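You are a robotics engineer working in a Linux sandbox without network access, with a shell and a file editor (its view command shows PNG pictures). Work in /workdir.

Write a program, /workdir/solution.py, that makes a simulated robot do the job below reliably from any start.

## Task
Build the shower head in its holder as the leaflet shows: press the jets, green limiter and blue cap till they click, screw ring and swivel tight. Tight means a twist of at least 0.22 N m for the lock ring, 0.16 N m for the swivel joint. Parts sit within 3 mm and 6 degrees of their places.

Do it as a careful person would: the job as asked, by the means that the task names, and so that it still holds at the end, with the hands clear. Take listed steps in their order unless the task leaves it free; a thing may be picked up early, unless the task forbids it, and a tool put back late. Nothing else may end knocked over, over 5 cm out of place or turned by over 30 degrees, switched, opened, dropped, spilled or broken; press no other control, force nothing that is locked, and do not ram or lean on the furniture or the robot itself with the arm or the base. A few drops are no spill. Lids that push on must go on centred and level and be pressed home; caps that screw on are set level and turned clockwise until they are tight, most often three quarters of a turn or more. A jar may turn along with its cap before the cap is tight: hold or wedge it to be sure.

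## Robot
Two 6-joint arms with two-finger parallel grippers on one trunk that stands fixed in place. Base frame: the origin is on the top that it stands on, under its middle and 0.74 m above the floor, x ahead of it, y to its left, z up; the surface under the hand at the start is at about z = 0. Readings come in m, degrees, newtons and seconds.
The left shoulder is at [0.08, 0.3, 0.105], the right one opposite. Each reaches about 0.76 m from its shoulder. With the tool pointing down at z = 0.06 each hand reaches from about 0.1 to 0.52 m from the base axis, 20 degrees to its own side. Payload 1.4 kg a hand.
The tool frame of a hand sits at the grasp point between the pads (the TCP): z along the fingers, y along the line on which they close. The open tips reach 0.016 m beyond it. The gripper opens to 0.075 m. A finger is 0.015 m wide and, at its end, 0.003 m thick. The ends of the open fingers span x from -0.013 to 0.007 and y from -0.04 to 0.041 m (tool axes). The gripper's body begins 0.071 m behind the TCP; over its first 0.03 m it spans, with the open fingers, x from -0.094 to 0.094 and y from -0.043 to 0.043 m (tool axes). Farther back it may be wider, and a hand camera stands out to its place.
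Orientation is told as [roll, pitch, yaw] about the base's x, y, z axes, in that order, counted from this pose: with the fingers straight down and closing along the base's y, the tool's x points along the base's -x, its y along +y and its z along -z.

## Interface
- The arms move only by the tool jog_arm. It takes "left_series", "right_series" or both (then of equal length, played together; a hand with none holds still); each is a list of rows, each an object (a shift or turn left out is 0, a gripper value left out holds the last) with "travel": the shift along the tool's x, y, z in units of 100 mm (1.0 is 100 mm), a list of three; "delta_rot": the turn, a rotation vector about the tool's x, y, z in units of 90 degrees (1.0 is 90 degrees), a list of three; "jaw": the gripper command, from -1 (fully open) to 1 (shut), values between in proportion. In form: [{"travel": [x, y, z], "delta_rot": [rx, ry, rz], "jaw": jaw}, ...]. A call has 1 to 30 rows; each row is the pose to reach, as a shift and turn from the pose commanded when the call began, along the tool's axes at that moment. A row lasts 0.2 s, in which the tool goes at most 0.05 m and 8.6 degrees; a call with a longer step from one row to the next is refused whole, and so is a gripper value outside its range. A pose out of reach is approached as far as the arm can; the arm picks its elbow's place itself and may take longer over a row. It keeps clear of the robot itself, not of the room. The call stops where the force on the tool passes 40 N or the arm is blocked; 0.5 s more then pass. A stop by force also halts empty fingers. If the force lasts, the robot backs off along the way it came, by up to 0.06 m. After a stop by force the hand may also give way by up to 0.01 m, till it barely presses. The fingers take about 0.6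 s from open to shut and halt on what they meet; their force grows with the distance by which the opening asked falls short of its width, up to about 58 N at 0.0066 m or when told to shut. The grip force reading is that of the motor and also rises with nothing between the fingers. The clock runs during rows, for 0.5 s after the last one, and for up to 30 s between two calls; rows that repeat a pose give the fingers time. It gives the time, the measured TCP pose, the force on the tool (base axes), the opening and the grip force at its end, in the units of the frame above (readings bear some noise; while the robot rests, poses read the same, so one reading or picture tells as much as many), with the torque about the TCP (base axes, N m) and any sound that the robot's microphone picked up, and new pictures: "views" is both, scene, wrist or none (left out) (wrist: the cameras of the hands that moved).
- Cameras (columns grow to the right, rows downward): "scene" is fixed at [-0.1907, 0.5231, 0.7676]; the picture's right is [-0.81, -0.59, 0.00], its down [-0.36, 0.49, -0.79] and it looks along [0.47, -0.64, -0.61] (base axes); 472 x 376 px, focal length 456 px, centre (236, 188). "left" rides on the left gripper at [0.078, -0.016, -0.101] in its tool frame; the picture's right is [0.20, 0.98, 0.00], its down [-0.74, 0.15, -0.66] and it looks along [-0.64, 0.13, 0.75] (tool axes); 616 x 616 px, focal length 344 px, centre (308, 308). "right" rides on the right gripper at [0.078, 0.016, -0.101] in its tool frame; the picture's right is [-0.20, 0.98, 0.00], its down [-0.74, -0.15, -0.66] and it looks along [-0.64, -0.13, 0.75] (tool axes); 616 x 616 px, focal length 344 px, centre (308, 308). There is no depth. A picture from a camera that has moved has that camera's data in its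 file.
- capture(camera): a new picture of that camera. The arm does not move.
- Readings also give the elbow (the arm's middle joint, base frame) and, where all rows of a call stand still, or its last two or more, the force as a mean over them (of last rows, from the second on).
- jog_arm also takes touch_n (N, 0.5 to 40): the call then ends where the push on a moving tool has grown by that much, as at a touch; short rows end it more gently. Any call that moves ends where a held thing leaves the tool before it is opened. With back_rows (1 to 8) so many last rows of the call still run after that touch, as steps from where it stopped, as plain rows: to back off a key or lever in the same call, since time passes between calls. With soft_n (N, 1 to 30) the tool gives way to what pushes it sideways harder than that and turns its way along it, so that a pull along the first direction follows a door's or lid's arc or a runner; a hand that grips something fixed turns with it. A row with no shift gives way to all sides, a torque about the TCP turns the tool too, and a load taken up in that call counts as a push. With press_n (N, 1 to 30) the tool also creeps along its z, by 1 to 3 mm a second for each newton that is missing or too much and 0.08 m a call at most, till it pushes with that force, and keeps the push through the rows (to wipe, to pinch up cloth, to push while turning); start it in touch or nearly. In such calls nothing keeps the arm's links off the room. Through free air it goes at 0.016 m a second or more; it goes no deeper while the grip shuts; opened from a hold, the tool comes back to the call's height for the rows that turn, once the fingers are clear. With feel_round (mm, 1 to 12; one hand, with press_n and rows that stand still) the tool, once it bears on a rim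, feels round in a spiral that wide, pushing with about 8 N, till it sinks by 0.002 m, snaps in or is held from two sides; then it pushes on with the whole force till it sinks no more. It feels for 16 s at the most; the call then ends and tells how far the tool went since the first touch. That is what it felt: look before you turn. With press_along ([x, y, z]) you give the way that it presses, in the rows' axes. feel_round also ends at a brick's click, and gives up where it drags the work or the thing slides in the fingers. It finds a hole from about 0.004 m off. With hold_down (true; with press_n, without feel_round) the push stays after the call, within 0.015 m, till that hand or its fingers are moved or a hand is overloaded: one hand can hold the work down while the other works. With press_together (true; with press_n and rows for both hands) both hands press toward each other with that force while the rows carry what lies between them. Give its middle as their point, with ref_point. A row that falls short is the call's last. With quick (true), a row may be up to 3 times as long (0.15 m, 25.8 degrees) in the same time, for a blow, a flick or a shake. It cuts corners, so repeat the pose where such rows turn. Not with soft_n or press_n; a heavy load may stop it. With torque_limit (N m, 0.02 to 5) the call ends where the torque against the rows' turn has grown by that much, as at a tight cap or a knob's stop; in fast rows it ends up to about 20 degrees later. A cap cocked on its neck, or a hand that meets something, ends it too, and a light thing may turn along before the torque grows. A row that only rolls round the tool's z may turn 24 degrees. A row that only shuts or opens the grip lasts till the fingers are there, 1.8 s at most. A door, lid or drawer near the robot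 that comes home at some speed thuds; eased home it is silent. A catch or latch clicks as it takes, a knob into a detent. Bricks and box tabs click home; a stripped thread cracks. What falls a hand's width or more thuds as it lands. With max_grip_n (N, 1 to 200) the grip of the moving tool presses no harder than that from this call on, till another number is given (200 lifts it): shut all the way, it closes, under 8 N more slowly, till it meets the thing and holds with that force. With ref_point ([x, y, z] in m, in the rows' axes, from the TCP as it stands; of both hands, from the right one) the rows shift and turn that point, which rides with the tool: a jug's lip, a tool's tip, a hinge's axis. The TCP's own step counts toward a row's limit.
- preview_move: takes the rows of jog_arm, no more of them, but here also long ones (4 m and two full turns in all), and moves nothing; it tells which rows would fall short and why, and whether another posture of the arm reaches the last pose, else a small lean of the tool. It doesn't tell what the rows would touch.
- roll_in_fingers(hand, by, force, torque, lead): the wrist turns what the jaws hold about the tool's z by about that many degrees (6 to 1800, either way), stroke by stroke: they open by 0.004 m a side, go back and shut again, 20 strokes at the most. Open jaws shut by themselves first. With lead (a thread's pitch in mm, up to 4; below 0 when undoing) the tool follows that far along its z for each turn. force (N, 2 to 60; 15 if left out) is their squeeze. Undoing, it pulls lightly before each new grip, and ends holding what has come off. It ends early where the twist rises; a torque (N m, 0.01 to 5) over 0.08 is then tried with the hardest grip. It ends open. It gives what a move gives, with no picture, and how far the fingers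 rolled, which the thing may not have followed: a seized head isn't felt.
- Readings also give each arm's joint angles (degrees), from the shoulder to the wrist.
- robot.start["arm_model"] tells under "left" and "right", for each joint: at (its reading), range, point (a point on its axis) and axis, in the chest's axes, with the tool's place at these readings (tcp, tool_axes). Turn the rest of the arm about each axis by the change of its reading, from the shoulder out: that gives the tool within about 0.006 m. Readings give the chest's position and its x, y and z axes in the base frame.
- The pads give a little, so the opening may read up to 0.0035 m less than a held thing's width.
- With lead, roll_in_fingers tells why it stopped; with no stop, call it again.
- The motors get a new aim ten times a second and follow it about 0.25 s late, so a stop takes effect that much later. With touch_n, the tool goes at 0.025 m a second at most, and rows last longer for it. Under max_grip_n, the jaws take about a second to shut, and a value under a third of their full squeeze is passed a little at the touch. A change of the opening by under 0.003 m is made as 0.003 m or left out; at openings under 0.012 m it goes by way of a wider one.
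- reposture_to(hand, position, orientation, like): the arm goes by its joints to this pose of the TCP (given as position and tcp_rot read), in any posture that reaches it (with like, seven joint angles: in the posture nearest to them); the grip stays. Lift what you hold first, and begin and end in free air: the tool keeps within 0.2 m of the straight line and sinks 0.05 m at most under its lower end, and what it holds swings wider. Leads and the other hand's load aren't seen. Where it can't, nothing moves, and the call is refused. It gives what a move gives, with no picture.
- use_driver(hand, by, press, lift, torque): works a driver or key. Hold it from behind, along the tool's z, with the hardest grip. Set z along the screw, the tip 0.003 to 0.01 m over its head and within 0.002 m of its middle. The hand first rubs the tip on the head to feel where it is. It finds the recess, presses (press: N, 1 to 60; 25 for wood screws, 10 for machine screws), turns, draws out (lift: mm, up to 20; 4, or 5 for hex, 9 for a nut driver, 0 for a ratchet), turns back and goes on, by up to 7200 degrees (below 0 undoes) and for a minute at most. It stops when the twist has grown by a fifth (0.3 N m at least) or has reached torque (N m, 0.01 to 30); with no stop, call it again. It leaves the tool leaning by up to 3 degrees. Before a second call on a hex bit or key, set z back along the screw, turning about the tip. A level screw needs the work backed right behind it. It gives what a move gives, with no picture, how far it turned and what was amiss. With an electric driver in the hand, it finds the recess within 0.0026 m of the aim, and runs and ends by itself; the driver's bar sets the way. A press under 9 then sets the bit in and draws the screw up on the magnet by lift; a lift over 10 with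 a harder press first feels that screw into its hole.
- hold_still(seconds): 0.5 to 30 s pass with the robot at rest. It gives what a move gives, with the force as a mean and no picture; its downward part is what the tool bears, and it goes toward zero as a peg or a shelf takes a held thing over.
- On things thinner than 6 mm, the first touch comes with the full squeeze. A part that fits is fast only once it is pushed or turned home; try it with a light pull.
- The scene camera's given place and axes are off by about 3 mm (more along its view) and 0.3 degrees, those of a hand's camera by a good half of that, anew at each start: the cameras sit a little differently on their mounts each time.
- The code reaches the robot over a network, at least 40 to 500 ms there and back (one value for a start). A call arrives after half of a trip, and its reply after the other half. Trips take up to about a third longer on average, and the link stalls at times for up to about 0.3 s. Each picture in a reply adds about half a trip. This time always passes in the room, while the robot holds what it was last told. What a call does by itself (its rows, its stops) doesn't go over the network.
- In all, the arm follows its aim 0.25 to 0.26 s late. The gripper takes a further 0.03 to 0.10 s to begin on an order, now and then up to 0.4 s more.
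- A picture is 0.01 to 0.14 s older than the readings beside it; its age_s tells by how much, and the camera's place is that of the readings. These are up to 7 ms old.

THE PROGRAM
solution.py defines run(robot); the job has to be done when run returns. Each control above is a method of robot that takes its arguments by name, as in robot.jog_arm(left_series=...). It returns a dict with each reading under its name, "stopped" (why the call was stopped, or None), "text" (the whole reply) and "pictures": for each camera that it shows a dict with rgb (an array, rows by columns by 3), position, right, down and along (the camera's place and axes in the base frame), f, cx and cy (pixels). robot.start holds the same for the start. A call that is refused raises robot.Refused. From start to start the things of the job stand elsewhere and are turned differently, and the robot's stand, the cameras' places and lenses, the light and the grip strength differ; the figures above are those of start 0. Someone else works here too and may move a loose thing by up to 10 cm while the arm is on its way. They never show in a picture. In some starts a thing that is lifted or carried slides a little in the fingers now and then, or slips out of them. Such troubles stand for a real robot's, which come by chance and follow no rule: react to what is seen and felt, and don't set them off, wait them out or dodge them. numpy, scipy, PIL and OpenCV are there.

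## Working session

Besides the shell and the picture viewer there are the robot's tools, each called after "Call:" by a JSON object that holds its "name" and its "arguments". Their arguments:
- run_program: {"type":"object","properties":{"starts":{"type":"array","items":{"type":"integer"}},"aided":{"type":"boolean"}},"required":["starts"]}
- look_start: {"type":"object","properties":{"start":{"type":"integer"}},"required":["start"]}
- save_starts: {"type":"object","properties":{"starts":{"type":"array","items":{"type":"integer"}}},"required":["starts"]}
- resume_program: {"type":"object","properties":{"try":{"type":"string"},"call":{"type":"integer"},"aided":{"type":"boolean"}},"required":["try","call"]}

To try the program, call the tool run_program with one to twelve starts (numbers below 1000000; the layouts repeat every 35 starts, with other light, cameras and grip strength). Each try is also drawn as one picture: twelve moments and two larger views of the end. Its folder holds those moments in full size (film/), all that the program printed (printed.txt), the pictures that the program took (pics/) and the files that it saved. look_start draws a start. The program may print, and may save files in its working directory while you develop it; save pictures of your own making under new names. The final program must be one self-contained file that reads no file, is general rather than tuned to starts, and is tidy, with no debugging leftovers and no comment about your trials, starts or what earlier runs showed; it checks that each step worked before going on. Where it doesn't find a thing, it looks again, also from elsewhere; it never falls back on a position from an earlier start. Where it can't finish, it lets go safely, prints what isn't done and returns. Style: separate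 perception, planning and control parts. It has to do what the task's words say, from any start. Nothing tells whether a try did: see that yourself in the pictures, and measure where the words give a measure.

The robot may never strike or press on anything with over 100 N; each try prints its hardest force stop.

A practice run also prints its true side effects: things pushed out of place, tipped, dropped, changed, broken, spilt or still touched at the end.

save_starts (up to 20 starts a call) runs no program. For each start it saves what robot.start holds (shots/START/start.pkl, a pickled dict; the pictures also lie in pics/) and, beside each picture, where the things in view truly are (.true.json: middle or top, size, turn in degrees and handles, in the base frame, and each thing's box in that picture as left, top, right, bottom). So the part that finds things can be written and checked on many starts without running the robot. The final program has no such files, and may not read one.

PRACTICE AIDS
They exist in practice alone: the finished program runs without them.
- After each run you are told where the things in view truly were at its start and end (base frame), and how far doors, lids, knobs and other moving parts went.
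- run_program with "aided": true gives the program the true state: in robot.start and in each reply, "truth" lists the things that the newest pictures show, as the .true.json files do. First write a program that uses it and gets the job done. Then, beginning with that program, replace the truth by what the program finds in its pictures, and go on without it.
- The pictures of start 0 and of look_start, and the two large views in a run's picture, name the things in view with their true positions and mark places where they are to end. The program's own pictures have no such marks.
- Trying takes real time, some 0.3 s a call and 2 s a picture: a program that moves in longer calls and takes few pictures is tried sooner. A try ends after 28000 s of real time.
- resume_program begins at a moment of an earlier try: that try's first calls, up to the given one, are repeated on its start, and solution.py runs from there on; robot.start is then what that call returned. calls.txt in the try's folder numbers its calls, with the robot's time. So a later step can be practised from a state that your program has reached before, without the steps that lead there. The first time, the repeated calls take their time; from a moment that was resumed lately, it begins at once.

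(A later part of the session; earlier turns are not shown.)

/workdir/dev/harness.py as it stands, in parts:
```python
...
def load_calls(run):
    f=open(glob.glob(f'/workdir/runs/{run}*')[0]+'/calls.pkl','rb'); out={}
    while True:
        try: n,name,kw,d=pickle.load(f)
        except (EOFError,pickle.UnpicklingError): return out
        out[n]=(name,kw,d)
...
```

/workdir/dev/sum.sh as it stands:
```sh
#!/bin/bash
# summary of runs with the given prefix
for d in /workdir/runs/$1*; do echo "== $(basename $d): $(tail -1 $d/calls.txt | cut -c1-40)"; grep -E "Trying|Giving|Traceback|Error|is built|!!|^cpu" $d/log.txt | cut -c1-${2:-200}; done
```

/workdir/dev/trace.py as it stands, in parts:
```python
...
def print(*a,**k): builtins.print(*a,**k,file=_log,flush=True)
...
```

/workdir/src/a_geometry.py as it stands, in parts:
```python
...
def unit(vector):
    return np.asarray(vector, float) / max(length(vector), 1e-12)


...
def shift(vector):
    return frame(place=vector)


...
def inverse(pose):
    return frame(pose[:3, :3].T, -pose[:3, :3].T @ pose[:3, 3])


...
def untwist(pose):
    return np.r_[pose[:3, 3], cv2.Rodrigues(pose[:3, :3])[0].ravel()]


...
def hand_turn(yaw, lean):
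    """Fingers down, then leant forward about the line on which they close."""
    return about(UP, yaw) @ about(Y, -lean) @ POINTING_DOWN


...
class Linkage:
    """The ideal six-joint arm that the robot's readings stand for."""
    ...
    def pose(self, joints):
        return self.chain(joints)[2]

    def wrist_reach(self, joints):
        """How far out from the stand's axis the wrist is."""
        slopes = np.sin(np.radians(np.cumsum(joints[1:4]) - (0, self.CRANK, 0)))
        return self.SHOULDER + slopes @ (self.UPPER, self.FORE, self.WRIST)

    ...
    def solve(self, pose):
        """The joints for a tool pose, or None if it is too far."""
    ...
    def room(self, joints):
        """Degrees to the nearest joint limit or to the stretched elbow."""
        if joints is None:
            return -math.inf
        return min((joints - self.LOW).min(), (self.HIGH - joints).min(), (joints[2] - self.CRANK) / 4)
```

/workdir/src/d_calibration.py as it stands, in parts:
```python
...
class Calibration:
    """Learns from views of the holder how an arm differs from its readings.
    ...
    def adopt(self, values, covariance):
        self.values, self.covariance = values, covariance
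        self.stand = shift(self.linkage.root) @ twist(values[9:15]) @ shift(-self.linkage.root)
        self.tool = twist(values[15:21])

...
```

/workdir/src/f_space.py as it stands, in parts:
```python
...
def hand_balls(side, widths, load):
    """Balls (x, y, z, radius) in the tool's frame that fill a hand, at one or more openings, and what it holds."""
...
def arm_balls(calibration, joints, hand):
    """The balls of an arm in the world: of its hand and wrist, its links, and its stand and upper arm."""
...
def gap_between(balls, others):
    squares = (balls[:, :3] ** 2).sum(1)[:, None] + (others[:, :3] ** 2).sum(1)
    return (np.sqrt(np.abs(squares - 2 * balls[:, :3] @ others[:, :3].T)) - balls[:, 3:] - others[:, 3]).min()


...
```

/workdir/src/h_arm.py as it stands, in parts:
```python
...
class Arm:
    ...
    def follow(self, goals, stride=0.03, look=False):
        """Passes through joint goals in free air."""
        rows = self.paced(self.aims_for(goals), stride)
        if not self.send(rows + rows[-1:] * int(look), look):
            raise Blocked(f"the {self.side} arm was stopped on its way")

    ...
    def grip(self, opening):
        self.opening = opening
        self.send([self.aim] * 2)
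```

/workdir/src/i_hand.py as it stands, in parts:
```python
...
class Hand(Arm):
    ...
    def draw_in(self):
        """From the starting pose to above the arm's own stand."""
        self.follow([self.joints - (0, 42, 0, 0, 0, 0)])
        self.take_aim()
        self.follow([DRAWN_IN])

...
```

Call:
{"name": "run_program", "arguments": {"starts": [22,23,24,25,17,19,20,13], "aided": true}}

```text
start 22: the program ran to its end; ended at 430 s after 164 calls; force stops 0; side effects: none; picture: runs/038_start22/film.png
truly, at the start (base frame, m): water spreader middle [0.298, 0.085, 0.007], turned -3.0 degrees; back shell middle [0.356, -0.454, 0.024], turned -69.0 degrees; grit filter middle [0.357, -0.088, 0.011], turned -87.0 degrees; jet insert middle [0.135, -0.251, 0.01], turned 163.0 degrees; jet insert middle [0.218, -0.393, 0.01], turned -101.0 degrees; jet insert middle [0.266, -0.094, 0.01], turned 3.0 degrees; jet insert middle [0.174, -0.145, 0.01], turned 151.0 degrees; flow limiter middle [0.414, -0.157, 0.008], turned -43.0 degrees; swivel joint middle [0.213, -0.568, 0.016], turned -15.0 degrees; dust cap middle [0.474, 0.048, 0.009], turned -39.0 degrees; shower face plate middle [0.31, -0.258, 0.053], turned -90.0 degrees; leaflet middle [0.57, -0.208, 0.133], turned -88.0 degrees
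truly, at the end (base frame, m): water spreader middle [0.298, 0.085, 0.007], turned -3.0 degrees; back shell middle [0.325, -0.548, 0.024], turned -63.0 degrees; grit filter middle [0.357, -0.088, 0.011], turned -87.0 degrees; jet insert middle [0.135, -0.251, 0.01], turned 163.0 degrees; jet insert middle [0.276, -0.224, 0.023], turned 46.0 degrees; jet insert middle [0.276, -0.292, 0.023], turned -136.0 degrees; jet insert middle [0.344, -0.224, 0.023], turned 112.0 degrees; lock ring middle [0.155, -0.499, 0.006], turned 64.0 degrees; flow limiter middle [0.414, -0.157, 0.008], turned -43.0 degrees; swivel joint middle [0.213, -0.568, 0.016], turned -15.0 degrees; dust cap middle [0.474, 0.048, 0.009], turned -39.0 degrees

start 23: the program ran to its end; ended at 982 s after 426 calls; force stops 0; side effects: none; picture: runs/038_start23/film.png
truly, at the start (base frame, m): water spreader middle [0.356, 0.068, 0.007], turned 94.0 degrees; back shell middle [0.397, -0.425, 0.024], turned -108.0 degrees; grit filter middle [0.211, 0.072, 0.011], turned -91.0 degrees; jet insert middle [0.205, -0.186, 0.01], turned -51.0 degrees; jet insert middle [0.35, 0.267, 0.01], turned 108.0 degrees; jet insert middle [0.447, -0.016, 0.01], turned -75.0 degrees; jet insert middle [0.364, 0.212, 0.01], turned 90.0 degrees; lock ring middle [0.181, -0.114, 0.006], turned -162.0 degrees; flow limiter middle [0.472, -0.235, 0.008], turned -78.0 degrees; swivel joint middle [0.374, -0.255, 0.016], turned -8.0 degrees; dust cap middle [0.271, 0.054, 0.009], turned -155.0 degrees; shower face plate middle [0.36, -0.108, 0.053], turned -90.0 degrees; leaflet middle [0.625, -0.146, 0.133], turned -83.0 degrees
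truly, at the end (base frame, m): water spreader middle [0.359, -0.108, 0.041], turned 66.0 degrees; back shell middle [0.359, -0.108, 0.044], turned -91.0 degrees; grit filter middle [0.36, -0.109, 0.137], turned -119.0 degrees; jet insert middle [0.394, -0.075, 0.023], turned -47.0 degrees; jet insert middle [0.393, -0.143, 0.023], turned -48.0 degrees; jet insert middle [0.326, -0.074, 0.023], turned 8.0 degrees; lock ring middle [0.36, -0.108, 0.074], turned -146.0 degrees; swivel joint middle [0.36, -0.108, 0.111], turned -109.0 degrees; dust cap middle [0.36, -0.108, 0.142], turned 178.0 degrees

start 24: the program ran to its end; ended at 1009 s after 466 calls; force stops 0; side effects: none; picture: runs/038_start24/film.png
truly, at the start (base frame, m): water spreader middle [0.195, 0.231, 0.007], turned 116.0 degrees; back shell middle [0.351, -0.406, 0.024], turned 96.0 degrees; grit filter middle [0.186, -0.074, 0.011], turned 63.0 degrees; jet insert middle [0.491, -0.04, 0.01], turned -164.0 degrees; jet insert middle [0.485, -0.113, 0.01], turned -68.0 degrees; jet insert middle [0.502, 0.028, 0.01], turned -88.0 degrees; jet insert middle [0.409, 0.119, 0.01], turned 166.0 degrees; lock ring middle [0.236, -0.134, 0.006], turned -161.0 degrees; flow limiter middle [0.151, -0.146, 0.008], turned -104.0 degrees; swivel joint middle [0.287, -0.267, 0.016], turned 70.0 degrees; dust cap middle [0.251, 0.106, 0.009], turned -26.0 degrees; shower face plate middle [0.36, -0.108, 0.053], turned -90.0 degrees; leaflet middle [0.645, -0.217, 0.133], turned -89.0 degrees
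truly, at the end (base frame, m): water spreader middle [0.36, -0.108, 0.041], turned 5.0 degrees; back shell middle [0.36, -0.108, 0.044], turned 179.0 degrees; grit filter middle [0.36, -0.108, 0.137], turned 34.0 degrees; lock ring middle [0.36, -0.108, 0.074], turned -126.0 degrees; swivel joint middle [0.36, -0.108, 0.111], turned -111.0 degrees; dust cap middle [0.36, -0.108, 0.142], turned -55.0 degrees

start 25: the program ran to its end; ended at 1258 s after 539 calls; force stops 0; side effects: none; picture: runs/038_start25/film.png
truly, at the start (base frame, m): back shell middle [0.637, -0.333, 0.024], turned -94.0 degrees; grit filter middle [0.268, -0.052, 0.011], turned 167.0 degrees; jet insert middle [0.572, -0.106, 0.01], turned 116.0 degrees; jet insert middle [0.326, 0.042, 0.01], turned 87.0 degrees; jet insert middle [0.238, 0.069, 0.01], turned 133.0 degrees; jet insert middle [0.137, -0.152, 0.01], turned -136.0 degrees; lock ring middle [0.479, -0.229, 0.006], turned 98.0 degrees; flow limiter middle [0.355, -0.423, 0.008], turned 113.0 degrees; swivel joint middle [0.443, -0.303, 0.016], turned -5.0 degrees; dust cap middle [0.106, 0.024, 0.009], turned -6.0 degrees; shower face plate middle [0.402, -0.105, 0.053], turned -45.0 degrees; leaflet middle [0.61, 0.078, 0.133], turned -46.0 degrees
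truly, at the end (base frame, m): water spreader middle [0.401, -0.105, 0.041], turned -90.0 degrees; back shell middle [0.401, -0.105, 0.044], turned -46.0 degrees; grit filter middle [0.402, -0.105, 0.137], turned 155.0 degrees; jet insert middle [0.403, -0.057, 0.023], turned -132.0 degrees; lock ring middle [0.402, -0.105, 0.074], turned 158.0 degrees; swivel joint middle [0.402, -0.105, 0.111], turned -112.0 degrees; dust cap middle [0.402, -0.105, 0.142], turned -55.0 degrees

start 17: the program ran to its end; ended at 1014 s after 451 calls; force stops 0; side effects: none; picture: runs/038_start17/film.png
truly, at the start (base frame, m): water spreader middle [0.326, 0.069, 0.007], turned 73.0 degrees; back shell middle [0.392, -0.366, 0.024], turned -60.0 degrees; grit filter middle [0.44, 0.179, 0.011], turned 157.0 degrees; jet insert middle [0.487, -0.086, 0.01], turned -15.0 degrees; jet insert middle [0.332, 0.266, 0.01], turned 42.0 degrees; jet insert middle [0.492, -0.187, 0.01], turned -29.0 degrees; jet insert middle [0.184, -0.055, 0.01], turned 36.0 degrees; lock ring middle [0.219, -0.189, 0.006], turned -138.0 degrees; flow limiter middle [0.266, -0.308, 0.008], turned 17.0 degrees; swivel joint middle [0.354, -0.222, 0.016], turned 160.0 degrees; dust cap middle [0.456, 0.039, 0.009], turned -95.0 degrees; shower face plate middle [0.36, -0.108, 0.053], turned -90.0 degrees; leaflet middle [0.638, -0.088, 0.133], turned -92.0 degrees
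truly, at the end (base frame, m): back shell middle [0.36, -0.108, 0.044], turned -1.0 degrees; grit filter middle [0.36, -0.108, 0.137], turned 121.0 degrees; lock ring middle [0.36, -0.108, 0.074], turned -132.0 degrees; swivel joint middle [0.36, -0.108, 0.111], turned 158.0 degrees; dust cap middle [0.36, -0.108, 0.142], turned -113.0 degrees

start 19: the program ran to its end; ended at 1070 s after 510 calls; force stops 0; side effects: none; picture: runs/038_start19/film.png
truly, at the start (base frame, m): water spreader middle [0.17, 0.015, 0.007], turned -28.0 degrees; back shell middle [0.336, -0.215, 0.024], turned -80.0 degrees; grit filter middle [0.493, 0.212, 0.011], turned -70.0 degrees; jet insert middle [0.444, 0.272, 0.01], turned -53.0 degrees; jet insert middle [0.458, 0.059, 0.01], turned -143.0 degrees; jet insert middle [0.389, 0.192, 0.01], turned 111.0 degrees; jet insert middle [0.305, 0.243, 0.01], turned -156.0 degrees; lock ring middle [0.272, -0.375, 0.006], turned -96.0 degrees; flow limiter middle [0.192, -0.156, 0.008], turned 108.0 degrees; swivel joint middle [0.466, -0.057, 0.016], turned -112.0 degrees; dust cap middle [0.205, 0.143, 0.009], turned -39.0 degrees; shower face plate middle [0.36, -0.008, 0.053], turned -90.0 degrees; leaflet middle [0.612, -0.035, 0.133], turned -88.0 degrees
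truly, at the end (base frame, m): back shell middle [0.36, -0.008, 0.044], turned -91.0 degrees; lock ring middle [0.36, -0.008, 0.074], turned 6.0 degrees; swivel joint middle [0.36, -0.008, 0.111], turned -82.0 degrees; dust cap middle [0.36, -0.008, 0.142], turned -65.0 degrees

start 20: the program ran to its end; ended at 511 s after 226 calls; force stops 0; side effects: none; picture: runs/038_start20/film.png
truly, at the start (base frame, m): water spreader middle [0.339, -0.09, 0.007], turned -86.0 degrees; back shell middle [0.358, -0.673, 0.024], turned -84.0 degrees; grit filter middle [0.355, -0.205, 0.011], turned -66.0 degrees; jet insert middle [0.158, -0.277, 0.01], turned -52.0 degrees; jet insert middle [0.133, -0.077, 0.01], turned -60.0 degrees; jet insert middle [0.378, -0.301, 0.01], turned 32.0 degrees; jet insert middle [0.319, 0.053, 0.01], turned 41.0 degrees; lock ring middle [0.304, -0.197, 0.006], turned 179.0 degrees; flow limiter middle [0.302, -0.523, 0.008], turned -94.0 degrees; swivel joint middle [0.121, -0.432, 0.016], turned 135.0 degrees; dust cap middle [0.133, -0.141, 0.009], turned 160.0 degrees; leaflet middle [0.524, -0.36, 0.133], turned -91.0 degrees; shower face plate middle [0.26, -0.308, 0.053], turned -90.0 degrees
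truly, at the end (base frame, m): water spreader middle [0.26, -0.308, 0.041], turned -135.0 degrees; back shell middle [0.26, -0.309, 0.044], turned -1.0 degrees; grit filter middle [0.355, -0.205, 0.011], turned -66.0 degrees; jet insert middle [0.293, -0.343, 0.023], turned -73.0 degrees; jet insert middle [0.226, -0.274, 0.023], turned -21.0 degrees; jet insert middle [0.294, -0.275, 0.023], turned 39.0 degrees; jet insert middle [0.225, -0.342, 0.023], turned 176.0 degrees; lock ring middle [0.26, -0.308, 0.079], turned 24.0 degrees; flow limiter middle [0.302, -0.523, 0.008], turned -94.0 degrees; swivel joint middle [0.121, -0.432, 0.016], turned 135.0 degrees; dust cap middle [0.133, -0.141, 0.009], turned 160.0 degrees

start 13: the program ran to its end; ended at 1134 s after 521 calls; force stops 0; side effects: none; picture: runs/038_start13/film.png
truly, at the start (base frame, m): water spreader middle [0.479, 0.082, 0.007], turned 137.0 degrees; back shell middle [0.367, -0.385, 0.024], turned 101.0 degrees; grit filter middle [0.43, -0.189, 0.011], turned -114.0 degrees; jet insert middle [0.308, 0.078, 0.01], turned -138.0 degrees; jet insert middle [0.128, -0.123, 0.01], turned -173.0 degrees; jet insert middle [0.372, -0.076, 0.01], turned -57.0 degrees; jet insert middle [0.163, -0.183, 0.01], turned 99.0 degrees; lock ring middle [0.21, -0.355, 0.006], turned -170.0 degrees; swivel joint middle [0.16, -0.256, 0.016], turned -59.0 degrees; dust cap middle [0.225, 0.168, 0.009], turned 93.0 degrees; shower face plate middle [0.31, -0.208, 0.053], turned -90.0 degrees; leaflet middle [0.578, -0.211, 0.133], turned -87.0 degrees
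truly, at the end (base frame, m): water spreader middle [0.31, -0.208, 0.041], turned 25.0 degrees; back shell middle [0.31, -0.209, 0.044], turned 179.0 degrees; grit filter middle [0.31, -0.208, 0.137], turned -81.0 degrees; jet insert middle [0.275, -0.242, 0.023], turned 175.0 degrees; jet insert middle [0.276, -0.174, 0.023], turned 175.0 degrees; lock ring middle [0.31, -0.208, 0.074], turned -56.0 degrees; flow limiter middle [0.31, -0.208, 0.096], turned -157.0 degrees; swivel joint middle [0.31, -0.208, 0.111], turned -84.0 degrees; dust cap middle [0.31, -0.208, 0.142], turned 40.0 degrees
```

```bash
cd /workdir; dev/sum.sh 038 170 | uniq -c | cut -c5-
```

```text
  1 == 038_start13: 521 1133.6 s jog_arm
  1       #273 !! heard: thud | stopped in row 13 (right hand): the held thing left the tool; the commanded pose is now the measured one
  1 Trying again: the limiter slipped out of the fingers.
  1       #349 !! stopped in row 4 (right hand): the held thing left the tool; the commanded pose is now the measured one
  1 Trying again: the swivel slipped out of the fingers.
  1 The shower head is built.
  1 cpu 85
  1 == 038_start17: 451 1014.2 s jog_arm
  1       #289 !! stopped in row 8 (right hand): the held thing left the tool; the commanded pose is now the measured one
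  1 Trying again: the swivel slipped out of the fingers.
  1       #310 !! stopped in row 7 (right hand): the held thing left the tool; the commanded pose is now the measured one
  1 Trying again: the swivel slipped out of the fingers.
  1 The shower head is built.
  1 cpu 68
  1 == 038_start19: 510 1070.0 s jog_arm
  1 The shower head is built.
  1 cpu 54
  1 == 038_start20: 226 510.8 s jog_arm
  1 Trying again: the jet has been moved.
  1       #98 !! left hand out of reach, approached as far as the arm can: row 5 (row 5: the arm would meet the other arm; short by 0.008 m and 1.0 degrees)
  1       #100 !! left hand out of reach, approached as far as the arm can: row 5 (row 5: the arm would meet the other arm; short by 0.008 m and 1.0 degrees)
  1       #108 !! left hand out of reach, approached as far as the arm can: row 1 (row 1: the arm would meet the other arm; short by 0.004 m and 0.0 degrees)
  1       #111 !! left hand out of reach, approached as far as the arm can: row 5 (row 5: the arm would meet the other arm; short by 0.005 m and 1.0 degrees)
  1       #114 !! left hand out of reach, approached as far as the arm can: row 4 (row 4: the arm would meet the other arm; short by 0.007 m and 1.0 degrees)
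  1       #116 !! left hand out of reach, approached as far as the arm can: row 4 (row 4: the arm would meet the other arm; short by 0.008 m and 1.0 degrees)
  1       #119 !! left hand out of reach, approached as far as the arm can: row 3 (row 3: the arm would meet the other arm; short by 0.004 m and 0.0 degrees)
  1       #121 !! left hand out of reach, approached as far as the arm can: row 3 (row 3: the arm would meet the other arm; short by 0.006 m and 1.0 degrees)
 11 Trying again: no free route for the arm.
  1 Giving up: no free route for the arm. Not done: lock ring, limiter, swivel, filter, cap.
  1 cpu 74
  1 == 038_start22: 157 429.5 s jog_arm
  1       #88 !! left hand out of reach, approached as far as the arm can: row 6 (row 6: the arm would meet the other arm; short by 0.004 m and 0.0 degrees)
  1 Trying again: the left arm was stopped on its way.
  1       #94 !! left hand out of reach, approached as far as the arm can: row 1 (row 1: the arm would meet the other arm; short by 0.006 m and 1.0 degrees)
  1 Trying again: the left arm was stopped on its way.
  1       #96 !! left hand out of reach, approached as far as the arm can: row 3 (row 3: the arm would meet the other arm; short by 0.005 m and 0.0 degrees)
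  1 Trying again: the robot refused a move (it found no way there; nothing moved).
  1       #98 !! left hand out of reach, approached as far as the arm can: row 2 (row 2: the arm would meet the other arm; short by 0.01 m and 1.0 degrees)
  1 Trying again: the robot refused a move (it found no way there; nothing moved).
  1       #100 !! left hand out of reach, approached as far as the arm can: row 2 (row 2: the arm would meet the other arm; short by 0.012 m and 1.0 degrees)
  1 Trying again: the robot refused a move (it found no way there; nothing moved).
  1       #102 !! left hand out of reach, approached as far as the arm can: row 2 (row 2: the arm would meet the other arm; short by 0.006 m and 0.0 degrees)
  1 Trying again: the robot refused a move (it found no way there; nothing moved).
  1       #117 !! left hand out of reach, approached as far as the arm can: row 4 (row 4: the arm would meet the robot's body; short by 0.006 m and 0.0 degrees)
  1 Trying again: the left arm was stopped on its way.
  1       #119 !! left hand out of reach, approached as far as the arm can: row 7 (row 7: the arm would meet the other arm; short by 0.007 m and 0.0 degrees)
  1 Trying again: the robot refused a move (it found no way there; nothing moved).
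  1       #121 !! left hand out of reach, approached as far as the arm can: row 2 (row 2: the arm would meet the other arm; short by 0.009 m and 1.0 degrees)
  1 Trying again: the robot refused a move (it found no way there; nothing moved).
  1       #123 !! left hand out of reach, approached as far as the arm can: row 2 (row 2: the arm would meet the other arm; short by 0.004 m and 0.0 degrees)
  1 Trying again: the robot refused a move (it found no way there; nothing moved).
  1       #155 !! left hand out of reach, approached as far as the arm can: row 8 (row 8: the arm would meet the other arm; short by 0.012 m and 1.0 degrees)
  1 Trying again: the left arm was stopped on its way.
  1       #160 !! left hand out of reach, approached as far as the arm can: row 7 (row 7: the arm would meet the other arm; short by 0.014 m and 2.0 degrees)
  1 Trying again: the left arm was stopped on its way.
  1 Giving up: the left arm was stopped on its way. Not done: jet, spreader, shell, lock ring, limiter, swivel, filter, cap.
  1 cpu 40
  1 == 038_start23: 426 981.8 s jog_arm
  1 The shower head is built.
  1 cpu 59
  1 == 038_start24: 466 1008.8 s jog_arm
  1 The shower head is built.
  1 cpu 53
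  1 == 038_start25: 539 1257.5 s jog_arm
  1 Trying again: the jet has been moved.
  1       #35 !! right hand out of reach, approached as far as the arm can: row 7 (row 7: the arm would meet the robot's body; short by 0.004 m and 1.0 degrees)
  1       #38 !! right hand out of reach, approached as far as the arm can: row 5 (row 5: the arm would meet the robot's body; short by 0.004 m and 1.0 degrees)
  1       #41 !! right hand out of reach, approached as far as the arm can: row 4 (row 4: the arm would meet the robot's body; short by 0.003 m and 1.0 degrees)
  1       #43 !! right hand out of reach, approached as far as the arm can: row 3 (row 3: the arm would meet the robot's body; short by 0.003 m and 1.0 degrees)
  1       #46 !! right hand out of reach, approached as far as the arm can: row 1 (row 1: the arm would meet the robot's body; short by 0.003 m and 0.0 degrees)
  1       #50 !! right hand out of reach, approached as far as the arm can: row 8 (row 8: the arm would meet the robot's body; short by 0.004 m and 0.0 degrees)
  1       #54 !! right hand out of reach, approached as far as the arm can: row 2 (row 2: the arm would meet the robot's body; short by 0.003 m and 0.0 degrees)
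  1       #57 !! right hand out of reach, approached as far as the arm can: row 1 (row 1: the arm would meet the robot's body; short by 0.003 m and 0.0 degrees)
  1       #61 !! right hand out of reach, approached as far as the arm can: row 1 (row 1: the arm would meet the robot's body; short by 0.003 m and 0.0 degrees)
  1 Trying again: the jet wasn't gripped as planned.
  1 Trying again: the jet doesn't go in.
  1 The shower head is built.
  1 cpu 91
```

```bash
cd /workdir; cat > dev/meet.py <<'EOF'
exec(open('/workdir/dev/harness.py').read())
def ideal(side):
    c=Calibration(Linkage(side),np.eye(4)); c.adopt(np.zeros(21),np.eye(21)); return c
def J(d,side): return np.delete(d[side+'_joint angles'],2)
def near(a,b):
    D=np.linalg.norm(a[:,None,:3]-b[None,:,:3],axis=2)-a[:,3:]-b[:,3]; i,j=np.unravel_index(D.argmin(),D.shape); return D.min(),i,j
if __name__=='__main__':
  for run in sys.argv[1:]:
    C=load_calls(run)
    for n,(name,kw,d) in C.items():
        if name=='jog_arm' and 'would meet' in d['text']:
            side='left' if 'left_series' in kw else 'right'; o='right' if side=='left' else 'left'
            A=arm_balls(ideal(side),J(d,side),hand_balls(side,d[side+'_width'],None)); B=arm_balls(ideal(o),J(d,o),hand_balls(o,d[o+'_width'],None))
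            s=''
            for an,a in zip(('out','link','in'),A):
                for bn,b in list(zip(('Oout','Olink','Oin'),B))+[('stand',STAND_BALLS)]+([('own',A[2])] if an=='out' else []):
                    g,i,j=near(a,b)
                    if g<.06 and not(an=='in' and bn=='stand'): s+=f' {an}{i}-{bn}{j}:{g*1e3:.0f}'
            print(run[-7:],n,side,'arm' if 'other arm' in d['text'] else 'body',J(d,side).round(0),J(d,o)[:2].round(0),np.round(d[side+'_position'],3),s)
EOF
python3 dev/meet.py 038_start20 038_start22 038_start25 034_start17 034_start20 2>&1 | awk 'NR%2==1' | cut -c1-230 | head -40
```

```text
start20 98 left arm [ 74.  54.  51.  41.  54. -44.] [-14. -20.] [ 0.16 -0.29  0.05]  out86-Oin2:3 out67-stand37:50
start20 108 left arm [ 74.  54.  54.  38.  54. -45.] [-14. -20.] [ 0.16 -0.29  0.04]  out100-Oin2:3 out72-stand37:44
start20 114 left arm [ 74.  54.  52.  40.  54. -44.] [-14. -20.] [ 0.16 -0.29  0.05]  out87-Oin2:3 out67-stand37:47
start20 119 left arm [ 74.  54.  53.  38.  54. -44.] [-14. -20.] [ 0.16 -0.29  0.04]  out87-Oin2:2 out72-stand37:44
start22 88 left arm [ 71.  55.  44.  65.  59. 108.] [-16. -20.] [ 0.13 -0.26  0.1 ]  out24-Oin1:0
start22 96 left arm [ 71.  56.  37.  71.  59. 108.] [-16. -20.] [ 0.13 -0.26  0.11]  out24-Oin2:-1
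start22 100 left arm [ 71.  56.  37.  71.  59. 108.] [-16. -20.] [ 0.13 -0.26  0.11]  out24-Oin2:-2
start22 117 left body [ 74.  55.  48.  53.  44. -63.] [-14. -19.] [ 0.13 -0.27  0.05]  out73-Oin1:-4 out67-stand38:31
start22 121 left arm [ 74.  57.  34.  65.  44. -64.] [-14. -19.] [ 0.13 -0.26  0.1 ]  out75-Oin2:-1
start22 155 left arm [ 75.  36.  75.  25.  58. -34.] [-13. -21.] [ 0.14 -0.26  0.09]  out75-Oin2:0
start25 35 right body [ 89.  -6. 129.  55.  91.   1.] [-16. -20.] [ 0.07 -0.1   0.04]  out15-stand3:-5 out23-own2:27 link6-stand7:24
start25 41 right body [ 89.  -6. 130.  54.  90.   2.] [-16. -20.] [ 0.07 -0.1   0.04]  out15-stand3:-4 out23-own2:24 link6-stand7:26
start25 46 right body [ 88.  -6. 130.  53.  90.   1.] [-16. -20.] [ 0.07 -0.1   0.04]  out15-stand3:-4 out23-own2:24 link6-stand7:27
start25 54 right body [ 89.  -6. 129.  54.  91.   1.] [-16. -20.] [ 0.07 -0.1   0.04]  out15-stand3:-4 out23-own2:26 link6-stand7:24
start25 61 right body [ 89.  -6. 129.  54.  91.   1.] [-16. -20.] [ 0.07 -0.1   0.04]  out15-stand3:-4 out23-own2:27 link6-stand7:24
start17 88 right arm [69. 64. 21. 47. 90. -5.] [-15. -38.] [0.3  0.3  0.11]  out110-Oout99:18
start17 92 right arm [69. 64. 19. 48. 90. -5.] [-15. -38.] [0.3  0.3  0.12]  out110-Oout99:16
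start17 96 right arm [69. 64. 18. 48. 90. -5.] [-15. -38.] [0.3  0.3  0.12]  out110-Oout100:16
start17 100 right arm [69. 64. 18. 49. 90. -5.] [-15. -38.] [0.3  0.3  0.12]  out110-Oout100:16
start17 104 right arm [69. 64. 18. 49. 90. -5.] [-15. -38.] [0.3  0.3  0.12]  out110-Oout100:14
```

```bash
cd /workdir; grep -E "plan|Trying|put_down|get_bear|settle" runs/038_start20/log.txt | cut -c1-150 | uniq | head -24;  grep -E "plan|Trying|put_down|get_bear|settle" runs/038_start22/log.txt | cut -c1-150 | head -20; grep -E "plan|Trying|put_down|get_bear|settle" runs/038_start25/log.txt | cut -c1-150 | head -12
```

```text
#8 settle holder (259 -301) -2.2 leaflet (262 -40 0)
#12 get_bearings right views 4 off (-0.2 0.0 0.1 1.6 0.3 -2.5) loose 6
#18 get_bearings left views 5 off (0.1 0.8 0.5 0.6 -3.5 -0.7) loose 9
#23 plan jet (-124 232 9) tilt0 0 by right tilt 0 w 22 ease 53.1 direct [4s]
Trying again: the jet has been moved.
#25 plan jet (117 7 10) tilt0 0 by right tilt 0 w 22 ease 52.3 direct [4s]
#51 plan jet (-196 236 11) tilt0 0 by right tilt 0 w 22 ease 50.0 direct
#72 plan jet (62 363 9) tilt0 0 by right tilt 0 w 22 ease 47.5 direct
#93 plan jet (-102 31 10) tilt0 0 by left tilt 48 w 22 ease 10.0 relay to 0
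#132 put_down (-50 260 0) now jet(-51 263 9)54/0 T(-61 258 10)/0
#132 plan jet (-51 263 9) tilt0 0 by right tilt 0 w 22 ease 52.5 direct
#160 plan spreader (81 219 7) tilt0 0 by right tilt 10 w 32 ease 42.1 direct
#176 plan shell (97 -366 24) tilt0 0 by right tilt 20 w 38 ease 40.7 direct
#196 plan lock ring (44 110 6) tilt0 0 by right tilt 0 w 36 ease 48.5 direct
Trying again: no free route for the arm.
#7 settle holder (302 -254) -0.0 leaflet (262 48 0)
#13 get_bearings right views 5 off (0.1 -0.5 -0.6 0.6 2.7 2.2) loose 10
#19 get_bearings left views 5 off (0.1 0.2 1.2 2.7 0.7 2.6) loose 10
#20 plan jet (-136 113 10) tilt0 0 by right tilt 0 w 22 ease 52.6 direct [4s]
#41 plan jet (-91 -135 10) tilt0 0 by right tilt 0 w 22 ease 50.9 direct
#60 plan jet (-44 164 10) tilt0 0 by right tilt 0 w 22 ease 50.0 direct
#85 plan jet (-175 8 10) tilt0 0 by left tilt -32 w 22 ease 16.4 relay to 0
Trying again: the left arm was stopped on its way.
#91 plan jet (-175 8 10) tilt0 0 by left tilt -32 w 22 ease 16.4 relay to 0
Trying again: the left arm was stopped on its way.
Trying again: the robot refused a move (it found no way there; nothing moved).
Trying again: the robot refused a move (it found no way there; nothing moved).
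Trying again: the robot refused a move (it found no way there; nothing moved).
Trying again: the robot refused a move (it found no way there; nothing moved).
#115 plan jet (-175 7 10) tilt0 0 by left tilt 48 w 22 ease 15.2 relay to 0
Trying again: the left arm was stopped on its way.
Trying again: the robot refused a move (it found no way there; nothing moved).
Trying again: the robot refused a move (it found no way there; nothing moved).
Trying again: the robot refused a move (it found no way there; nothing moved).
#152 plan jet (-175 7 10) tilt0 0 by left tilt 48 w 22 ease 12.2 relay to 0
#7 settle holder (409 -108) 44.9 leaflet (278 -16 0)
#13 get_bearings right views 5 off (-0.0 -0.1 0.5 1.0 -2.1 3.0) loose 8
#19 get_bearings left views 5 off (0.0 -0.6 0.1 1.1 1.2 -2.1) loose 9 [4s]
#29 plan jet (-222 153 9) tilt0 0 by right tilt 0 w 22 ease 49.6 direct [4s]
Trying again: the jet has been moved.
#31 plan jet (-240 210 10) tilt0 0 by right tilt 0 w 22 ease 49.7 direct [4s]
#32 plan jet (-245 228 10) tilt0 0 by right tilt 0 w 22 ease 50.1 direct [4s]
Trying again: the jet wasn't gripped as planned.
#67 plan jet (-242 225 10) tilt0 0 by right tilt 0 w 22 ease 49.6 direct [4s]
#86 plan jet (8 239 10) tilt0 0 by right tilt 0 w 22 ease 46.1 direct
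#108 plan jet (51 158 10) tilt0 0 by right tilt 0 w 22 ease 45.7 direct
#127 plan jet (120 -121 10) tilt0 0 by right tilt 32 w 22 ease 24.4 relay to 0
```

```bash
cd /workdir; cat > /tmp/v.py <<'EOF'
exec(open('/workdir/dev/meet.py').read())
C=load_calls('038_start22'); print([(n,list(d['pictures'])) for n,(a,b,d) in C.items() if d['pictures'] and (n>80 or 'scene' in d['pictures'])])
C=load_calls('038_start20'); print([(n,list(d['pictures'])) for n,(a,b,d) in C.items() if d['pictures'] and (90<n<135 or 'scene' in d['pictures'])])
EOF
python3 /tmp/v.py; ls runs/038_start22/film; cat dev/lib.py
```

```text
[(0, ['scene', 'right', 'left']), (7, ['scene']), (85, ['right']), (88, ['left']), (93, ['left']), (94, ['left']), (105, ['left']), (106, ['scene']), (107, ['left']), (108, ['left']), (110, ['right']), (112, ['right']), (113, ['scene']), (115, ['left']), (116, ['left']), (117, ['left']), (126, ['left']), (127, ['scene']), (129, ['right']), (131, ['right']), (133, ['right']), (135, ['right']), (136, ['scene']), (138, ['right']), (140, ['right']), (142, ['right']), (144, ['right']), (145, ['scene']), (147, ['right']), (149, ['right']), (151, ['right']), (152, ['right']), (155, ['left']), (160, ['left'])]
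[(0, ['scene', 'right', 'left']), (7, ['scene']), (20, ['scene']), (93, ['right']), (96, ['left']), (97, ['left']), (110, ['left']), (125, ['left']), (127, ['left']), (128, ['left']), (132, ['left']), (134, ['right'])]
00_0s.png
01_18s.png
02_40s.png
03_68s.png
04_92s.png
05_125s.png
06_169s.png
07_213s.png
08_253s.png
09_315s.png
10_363s.png
11_430s.png
"""dev loader: executes the source files into one namespace"""
import glob,pickle,sys,os,time,json
for _f in sorted(glob.glob('/workdir/src/*.py')): exec(compile(open(_f).read(),_f,'exec'))
np.set_printoptions(suppress=True,linewidth=200,precision=2)
def draw(pic,items,sc=3,crop='auto',gamma=0.7,text=None,pad=12):
    im=cv2.resize((255*pic.rgb[:,:,::-1]**gamma).astype(np.uint8),None,fx=sc,fy=sc,interpolation=cv2.INTER_CUBIC); U=[]
    for it in items:
        t=Trace(pic,*it)
        if not t.count: continue
        off,cl=t.offsets(2); U.append(t.pixels)
        for uv,o,c in zip(t.pixels,off,cl):
            cv2.circle(im,tuple(np.rint(((uv+.5)*sc-.5)*4).astype(int)),5,(0,255,0) if abs(o)<.7 and c>.3 else (0,0,255),-1,cv2.LINE_AA,2)
    if isinstance(crop,str) and U:
        u=np.vstack(U); lo=np.maximum(u.min(0)-pad,0)*sc; hi=(u.max(0)+pad)*sc; im=im[int(lo[1]):int(hi[1]),int(lo[0]):int(hi[0])]
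    elif crop is not None and not isinstance(crop,str): im=im[int(crop[1]*sc):int(crop[3]*sc),int(crop[0]*sc):int(crop[2]*sc)]
    im=np.ascontiguousarray(im[::-1,::-1] if pic.size[0]==616 else im)
    if text: cv2.putText(im,text,(4,18),0,0.6,(0,255,255),2)
    return im
def tile(ims,cols,size=None,name='a',texts=None):
    if size: ims=[cv2.resize(i,None,fx=size/max(i.shape[:2]),fy=size/max(i.shape[:2]),interpolation=cv2.INTER_AREA) for i in ims]
    if texts:
        for i,t in zip(ims,texts): cv2.putText(i,str(t),(4,14),0,0.5,(0,255,255),1,cv2.LINE_AA)
    H=max(i.shape[0] for i in ims);W=max(i.shape[1] for i in ims)
    ims=[np.pad(i,((0,H-i.shape[0]),(0,W-i.shape[1]),(0,0))) for i in ims]
    while len(ims)%cols: ims.append(ims[0]*0)
    cv2.imwrite(f'/workdir/tmp/{name}.png',np.vstack([np.hstack(ims[i:i+cols]) for i in range(0,len(ims),cols)]))
def bundle(make,dims,free,obs,rounds=4,reach=2.5,dsd=1.0):
    """obs: list of (picture, pose, prior, screens); dims in mm"""
    dims=dict(dims); poses=[o[1] for o in obs]
    for it in range(rounds):
        body=make(dims); pert=[make({**dims,k:dims[k]+1e-4}) for k in free]; D=[]
        for (pic,T0,Pr,scr),T in zip(obs,poses):
            t=Trace(pic,body,T,scr); off,cl=t.offsets(reach); J=t.jacobian(); eye=inverse(T)[:3,3]; n=len(body.outline(eye).points); cols=[]
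            for b in pert:
                P=b.outline(eye).points
                cols.append(((P[t.index]-t.own)*J[:,:3]).sum(1)/1e-4 if len(P)==n else np.zeros(t.count))
            D.append((off,cl,J,np.stack(cols,1),Pr,untwist(inverse(T0)@T)))
        xs=[np.zeros(6) for _ in obs]; d=np.zeros(len(free))
        for s in np.geomspace(reach*.7,.45,7):
            A=np.eye(len(free))/dsd**2; g=np.zeros(len(free)); keep=[]
            for (off,cl,J,Jd,Pr,e),x in zip(D,xs):
                r=off-J@x-Jd@d; w=cl/(1+(r/s)**2)**2
                Hi=np.linalg.inv(J.T@(J*w[:,None])+Pr); B=J.T@(Jd*w[:,None]); gp=J.T@(w*off)-Pr@e
                A+=Jd.T@(Jd*w[:,None])-B.T@Hi@B; g+=Jd.T@(w*off)-B.T@Hi@gp; keep.append((Hi,B,gp))
            d=np.linalg.solve(A,g); xs=[Hi@(gp-B@d) for Hi,B,gp in keep]
        for k,dd in zip(free,d): dims[k]=float(dims[k]+dd)
        poses=[T@twist(x) for T,x in zip(poses,xs)]
    return dims,poses,dict(zip(free,np.sqrt(np.diag(np.linalg.inv(A))).round(2).tolist()))
def plot(series,W=520,H=270,title='',x=None):
    im=np.full((H,W,3),255,np.uint8); lo=min(np.min(s) for s in series); hi=max(np.max(s) for s in series)+1e-9
    step=10**math.floor(math.log10((hi-lo)/2.5)); step*=5 if (hi-lo)/step>20 else 2 if (hi-lo)/step>10 else 1
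    Y_=lambda v:int(H-8-(v-lo)/(hi-lo)*(H-24))
    for v in np.arange(math.ceil(lo/step)*step,hi,step): cv2.line(im,(0,Y_(v)),(W,Y_(v)),(215,215,215)); cv2.putText(im,f'{v:.3g}',(0,Y_(v)),0,.35,(0,0,0),1,cv2.LINE_AA)
    for s,c in zip(series,[(200,0,0),(0,0,220),(0,150,0),(0,140,220),(150,0,150),(0,0,0)]):
        xs=np.arange(len(s)) if x is None else np.array(x); pts=[(int(30+(W-35)*(a-xs.min())/(np.ptp(xs)+1e-9)),Y_(v)) for a,v in zip(xs,s)]
        cv2.polylines(im,[np.array(pts)],False,c,1,cv2.LINE_AA)
        for p in pts: cv2.circle(im,p,1,c,-1)
    cv2.putText(im,title,(W//2,12),0,.45,(0,0,0),1,cv2.LINE_AA); return im
```

View /workdir/runs/038_start22/film.png

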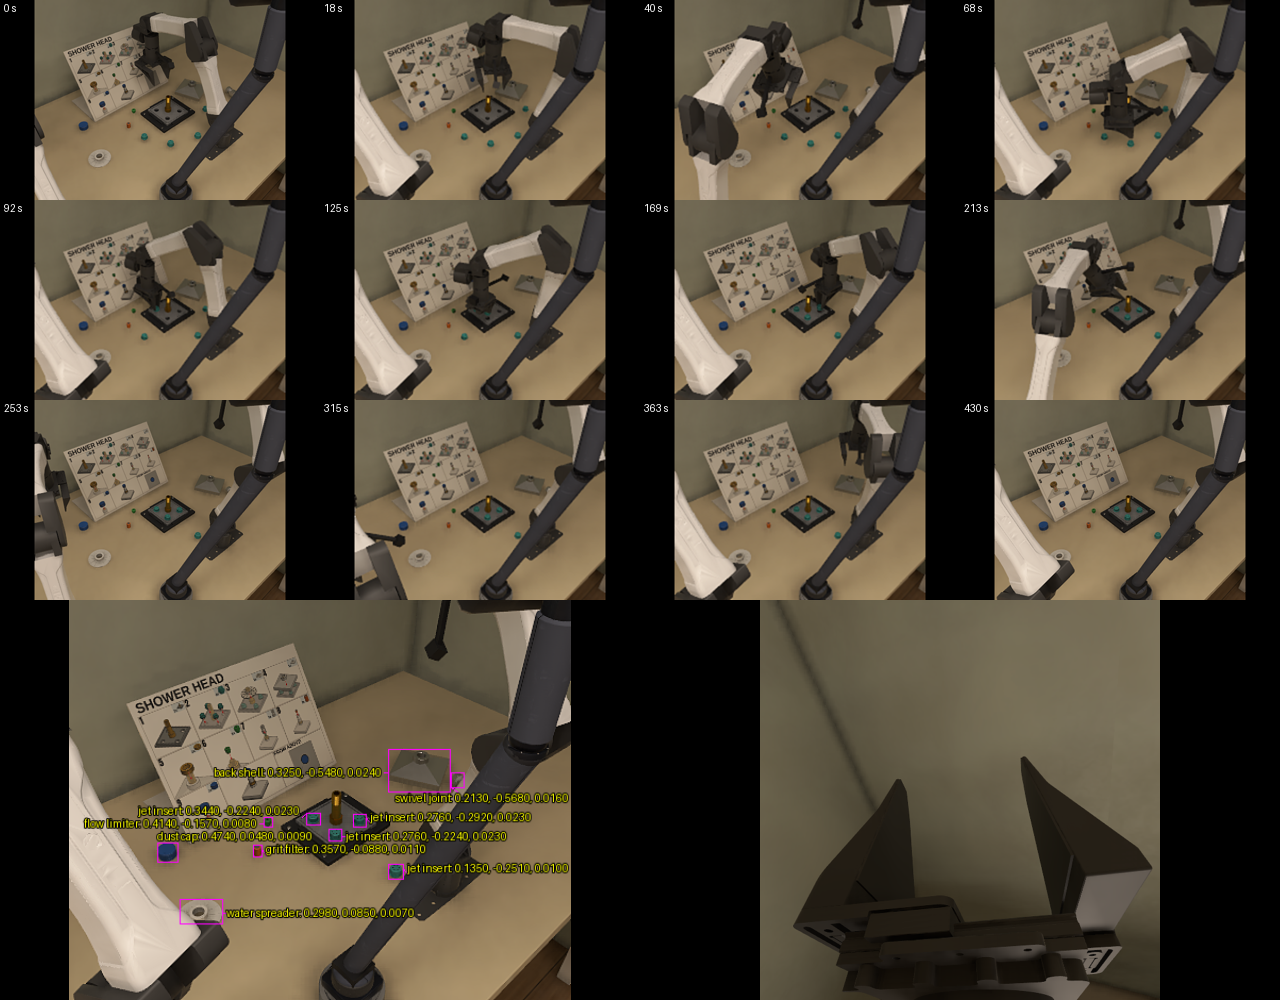

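```bash
cd /workdir; cat > dev/probe_self.py <<'EOF'
exec(open('/workdir/dev/trace.py').read())
exec(open('/workdir/dev/meet.py').read().split("if __name__")[0].split('\n',1)[1])
def rows_for(hand,aims):
    back=inverse(hand.linkage.pose(hand.aim)); S=[untwist(back@hand.linkage.pose(a)) for a in aims]
    return [{"travel":(s[:3]*10).tolist(),"delta_rot":(s[3:]*2/math.pi).tolist(),"jaw":1-2*hand.opening/OPEN} for s in S]
def _go(robot):
    job=Job(robot); rng=np.random.default_rng(1); R,L=job.hands; out=[]
    for h in job.hands: h.draw_in()
    L.follow([RAISED+(-15,0,0,0,0,0)]); R.grip(.038)
    cal=ideal('right'); hb=hand_balls('right',.038,None)
    def gap(j):
        o,l,i=arm_balls(cal,j,hb); return min(gap_between(o,i),gap_between(o,STAND_BALLS))
    n=0
    while n<40:
        a=rng.uniform(-100,100); r=rng.uniform(.05,.15); p=R.linkage.root*(1,1,0)+r*np.array([math.cos(math.radians(a)),math.sin(math.radians(a)),0])+UP*rng.uniform(.015,.08)
        T=shift(p)@hand_turn(rng.uniform(0,360),rng.uniform(-48,52)); j=R.linkage.solve(T)
        if R.linkage.room(j)<2 or R.linkage.wrist_reach(j)<.04 or not -.04<gap(j)<.02: continue
        j0=R.linkage.solve(shift(unit((p-R.linkage.root)*(1,1,0))*.08)@T)
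        if R.linkage.room(j0)<2: continue
        aims=list(np.linspace(R.aim,j0,9)[1:])+list(np.linspace(j0,j,21)[1:])
        t=robot.preview_move(right_series=rows_for(R,aims))['text']; n+=1
        out.append((aims,t)); print(j.round(0),[round(gap(a)*1e3) for a in aims[7::4]],t[:700])
    pickle.dump(out,open('probe.pkl','wb'))
_run=_go
EOF
echo "exec(open('/workdir/dev/probe_self.py').read())" > solution.py
```

```text
(no output)
```

Call:
{"name": "run_program", "arguments": {"starts": [0]}}

```text
start 0: the program ran to its end; ended at 19 s after 48 calls; force stops 0; side effects: none; picture: runs/039_start0/film.png
truly, at the start (base frame, m): water spreader middle [0.205, 0.003, 0.007], turned -6.0 degrees; back shell middle [0.333, -0.458, 0.024], turned -99.0 degrees; grit filter middle [0.276, -0.101, 0.011], turned -126.0 degrees; jet insert middle [0.138, -0.223, 0.01], turned -20.0 degrees; jet insert middle [0.398, 0.168, 0.01], turned -61.0 degrees; jet insert middle [0.158, -0.088, 0.01], turned 179.0 degrees; jet insert middle [0.18, -0.166, 0.01], turned 125.0 degrees; lock ring middle [0.462, -0.468, 0.006], turned -149.0 degrees; flow limiter middle [0.236, -0.438, 0.008], turned 113.0 degrees; dust cap middle [0.377, -0.01, 0.009], turned 96.0 degrees; shower face plate middle [0.31, -0.258, 0.053], turned -90.0 degrees; leaflet middle [0.578, -0.191, 0.133], turned -94.0 degrees
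truly, at the end (base frame, m): water spreader middle [0.205, 0.003, 0.007], turned -6.0 degrees; back shell middle [0.333, -0.458, 0.024], turned -99.0 degrees; grit filter middle [0.276, -0.101, 0.011], turned -126.0 degrees; jet insert middle [0.138, -0.223, 0.01], turned -20.0 degrees; jet insert middle [0.398, 0.168, 0.01], turned -61.0 degrees; lock ring middle [0.462, -0.468, 0.006], turned -149.0 degrees; flow limiter middle [0.236, -0.438, 0.008], turned 113.0 degrees; swivel joint middle [0.17, -0.501, 0.016], turned -4.0 degrees; dust cap middle [0.377, -0.01, 0.009], turned 96.0 degrees; shower face plate middle [0.31, -0.258, 0.053], turned -90.0 degrees; leaflet middle [0.578, -0.191, 0.133], turned -94.0 degrees
```

```bash
cd /workdir; head -c 3500 runs/039_start0/log.txt
```

```text
[ -6. -40. 156.  71.  73.  70.] [33, 22, 9, -4, -17, -31] right hand would fall short: row 21, 22, 23, 24, 25, 26, 27, 28 (row 21: the arm would meet the robot's body; short by 0.005 m and 0.0 degrees; no clear posture reaches the last pose from here)
[ 43. -22. 149.  72. 101. -28.] [37, 21, 7, -8, -22, -36] right hand would fall short: row 19, 20, 21, 22, 23, 24, 25, 26, 27, 28 (row 19: the arm would meet the robot's body; short by 0.004 m and 0.0 degrees; no clear posture reaches the last pose from here)
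[  2. -33. 146.  69.  54. -92.] [87, 70, 55, 39, 23, 8] every row is in reach
[-31. -48. 148.  77.  56. -83.] [39, 31, 17, 2, -13, -28] right hand would fall short: row 22, 23, 24, 25, 26, 27, 28 (row 22: the arm would meet the robot's body; short by 0.003 m and 0.0 degrees; no clear posture reaches the last pose from here; it does with the tool turned by [-6.0, 27.0, 12.0] degrees about the base axes)
[-14. -14. 151.  60.  66.  54.] [84, 69, 54, 38, 23, 9] every row is in reach
[-74. -21. 134.  68.  90. -30.] [62, 50, 39, 28, 17, 7] every row is in reach
[ 16. -12. 143.  70.  85.  13.] [40, 28, 16, 5, -5, -18] right hand would fall short: row 28 (row 28: the arm would meet the robot's body; short by 0.004 m and 0.0 degrees; no clear posture reaches the last pose from here)
[-16.   0. 137.  66.  96. -14.] [40, 28, 16, 3, -9, -21] right hand would fall short: row 26, 27, 28 (row 26: the arm would meet the robot's body; short by 0.005 m and 0.0 degrees; no clear posture reaches the last pose from here; it does with the tool turned by [0.0, 15.0, 0.0] degrees about the base axes)
[-91. -31. 146.  67.  89.  30.] [46, 33, 23, 16, 6, -8] right hand would fall short: row 18, 19, 20, 21, 22, 23, 24, 25, 26, 27, 28 (row 18: the arm would meet the robot's body; short by 0.006 m and 0.0 degrees; no clear posture reaches the last pose from here)
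[ 41. -34. 143.  71.  93. -91.] [81, 67, 52, 37, 23, 9] every row is in reach
[-14. -51. 145.  73. 119.  64.] [58, 45, 29, 13, -2, -16] right hand would fall short: row 28 (row 28: the arm would meet the robot's body; short by 0.005 m and 0.0 degrees; no clear posture reaches the last pose from here; it does with the tool turned by [-2.0, 13.0, -8.0] degrees about the base axes)
[ 90. -33. 146.  74.  97. -47.] [53, 37, 21, 5, -10, -25] right hand would fall short: row 21, 22, 23, 24, 25, 26, 27, 28 (row 21: the arm would meet the robot's body; short by 0.007 m and 0.0 degrees; no clear posture reaches the last pose from here)
[ -4.  12. 142.  67.  68.  22.] [61, 48, 37, 27, 12, -3] every row is in reach
[-40. -28. 146.  50.  93.  14.] [51, 36, 21, 6, -8, -20] right hand would fall short: row 28 (row 28: the arm would meet the robot's body; short by 0.004 m and 0.0 degrees; no clear posture reaches the last pose from here; it does with the tool turned by [-9.0, 12.0, -3.0] degrees about the base axes)
[ 21.  -8. 140.  71. 100. -22.] [45, 32, 19, 7, -5, -16] right hand would fall short: row 26, 27, 28 (row 26: the arm would meet the robot's body; short by 0.003 m and 0.0 degrees; no clear posture reaches the last pose from here; it does with the tool turned by [-1.0, 14.0, -5.0] degrees about the base axes)
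[-13. -33. 156.  67.  69.  64.] [41, 30, 17, 5, -9, -22] right hand would fall short: row 24, 25, 26, 27, 28 (row 24: the arm would meet the robot's body; short by 0.004 m and 0.0 degrees; no clear posture reaches the last pose from here; it does with the tool turned by [-6.0, 27.0, 12.0] degrees about t
```

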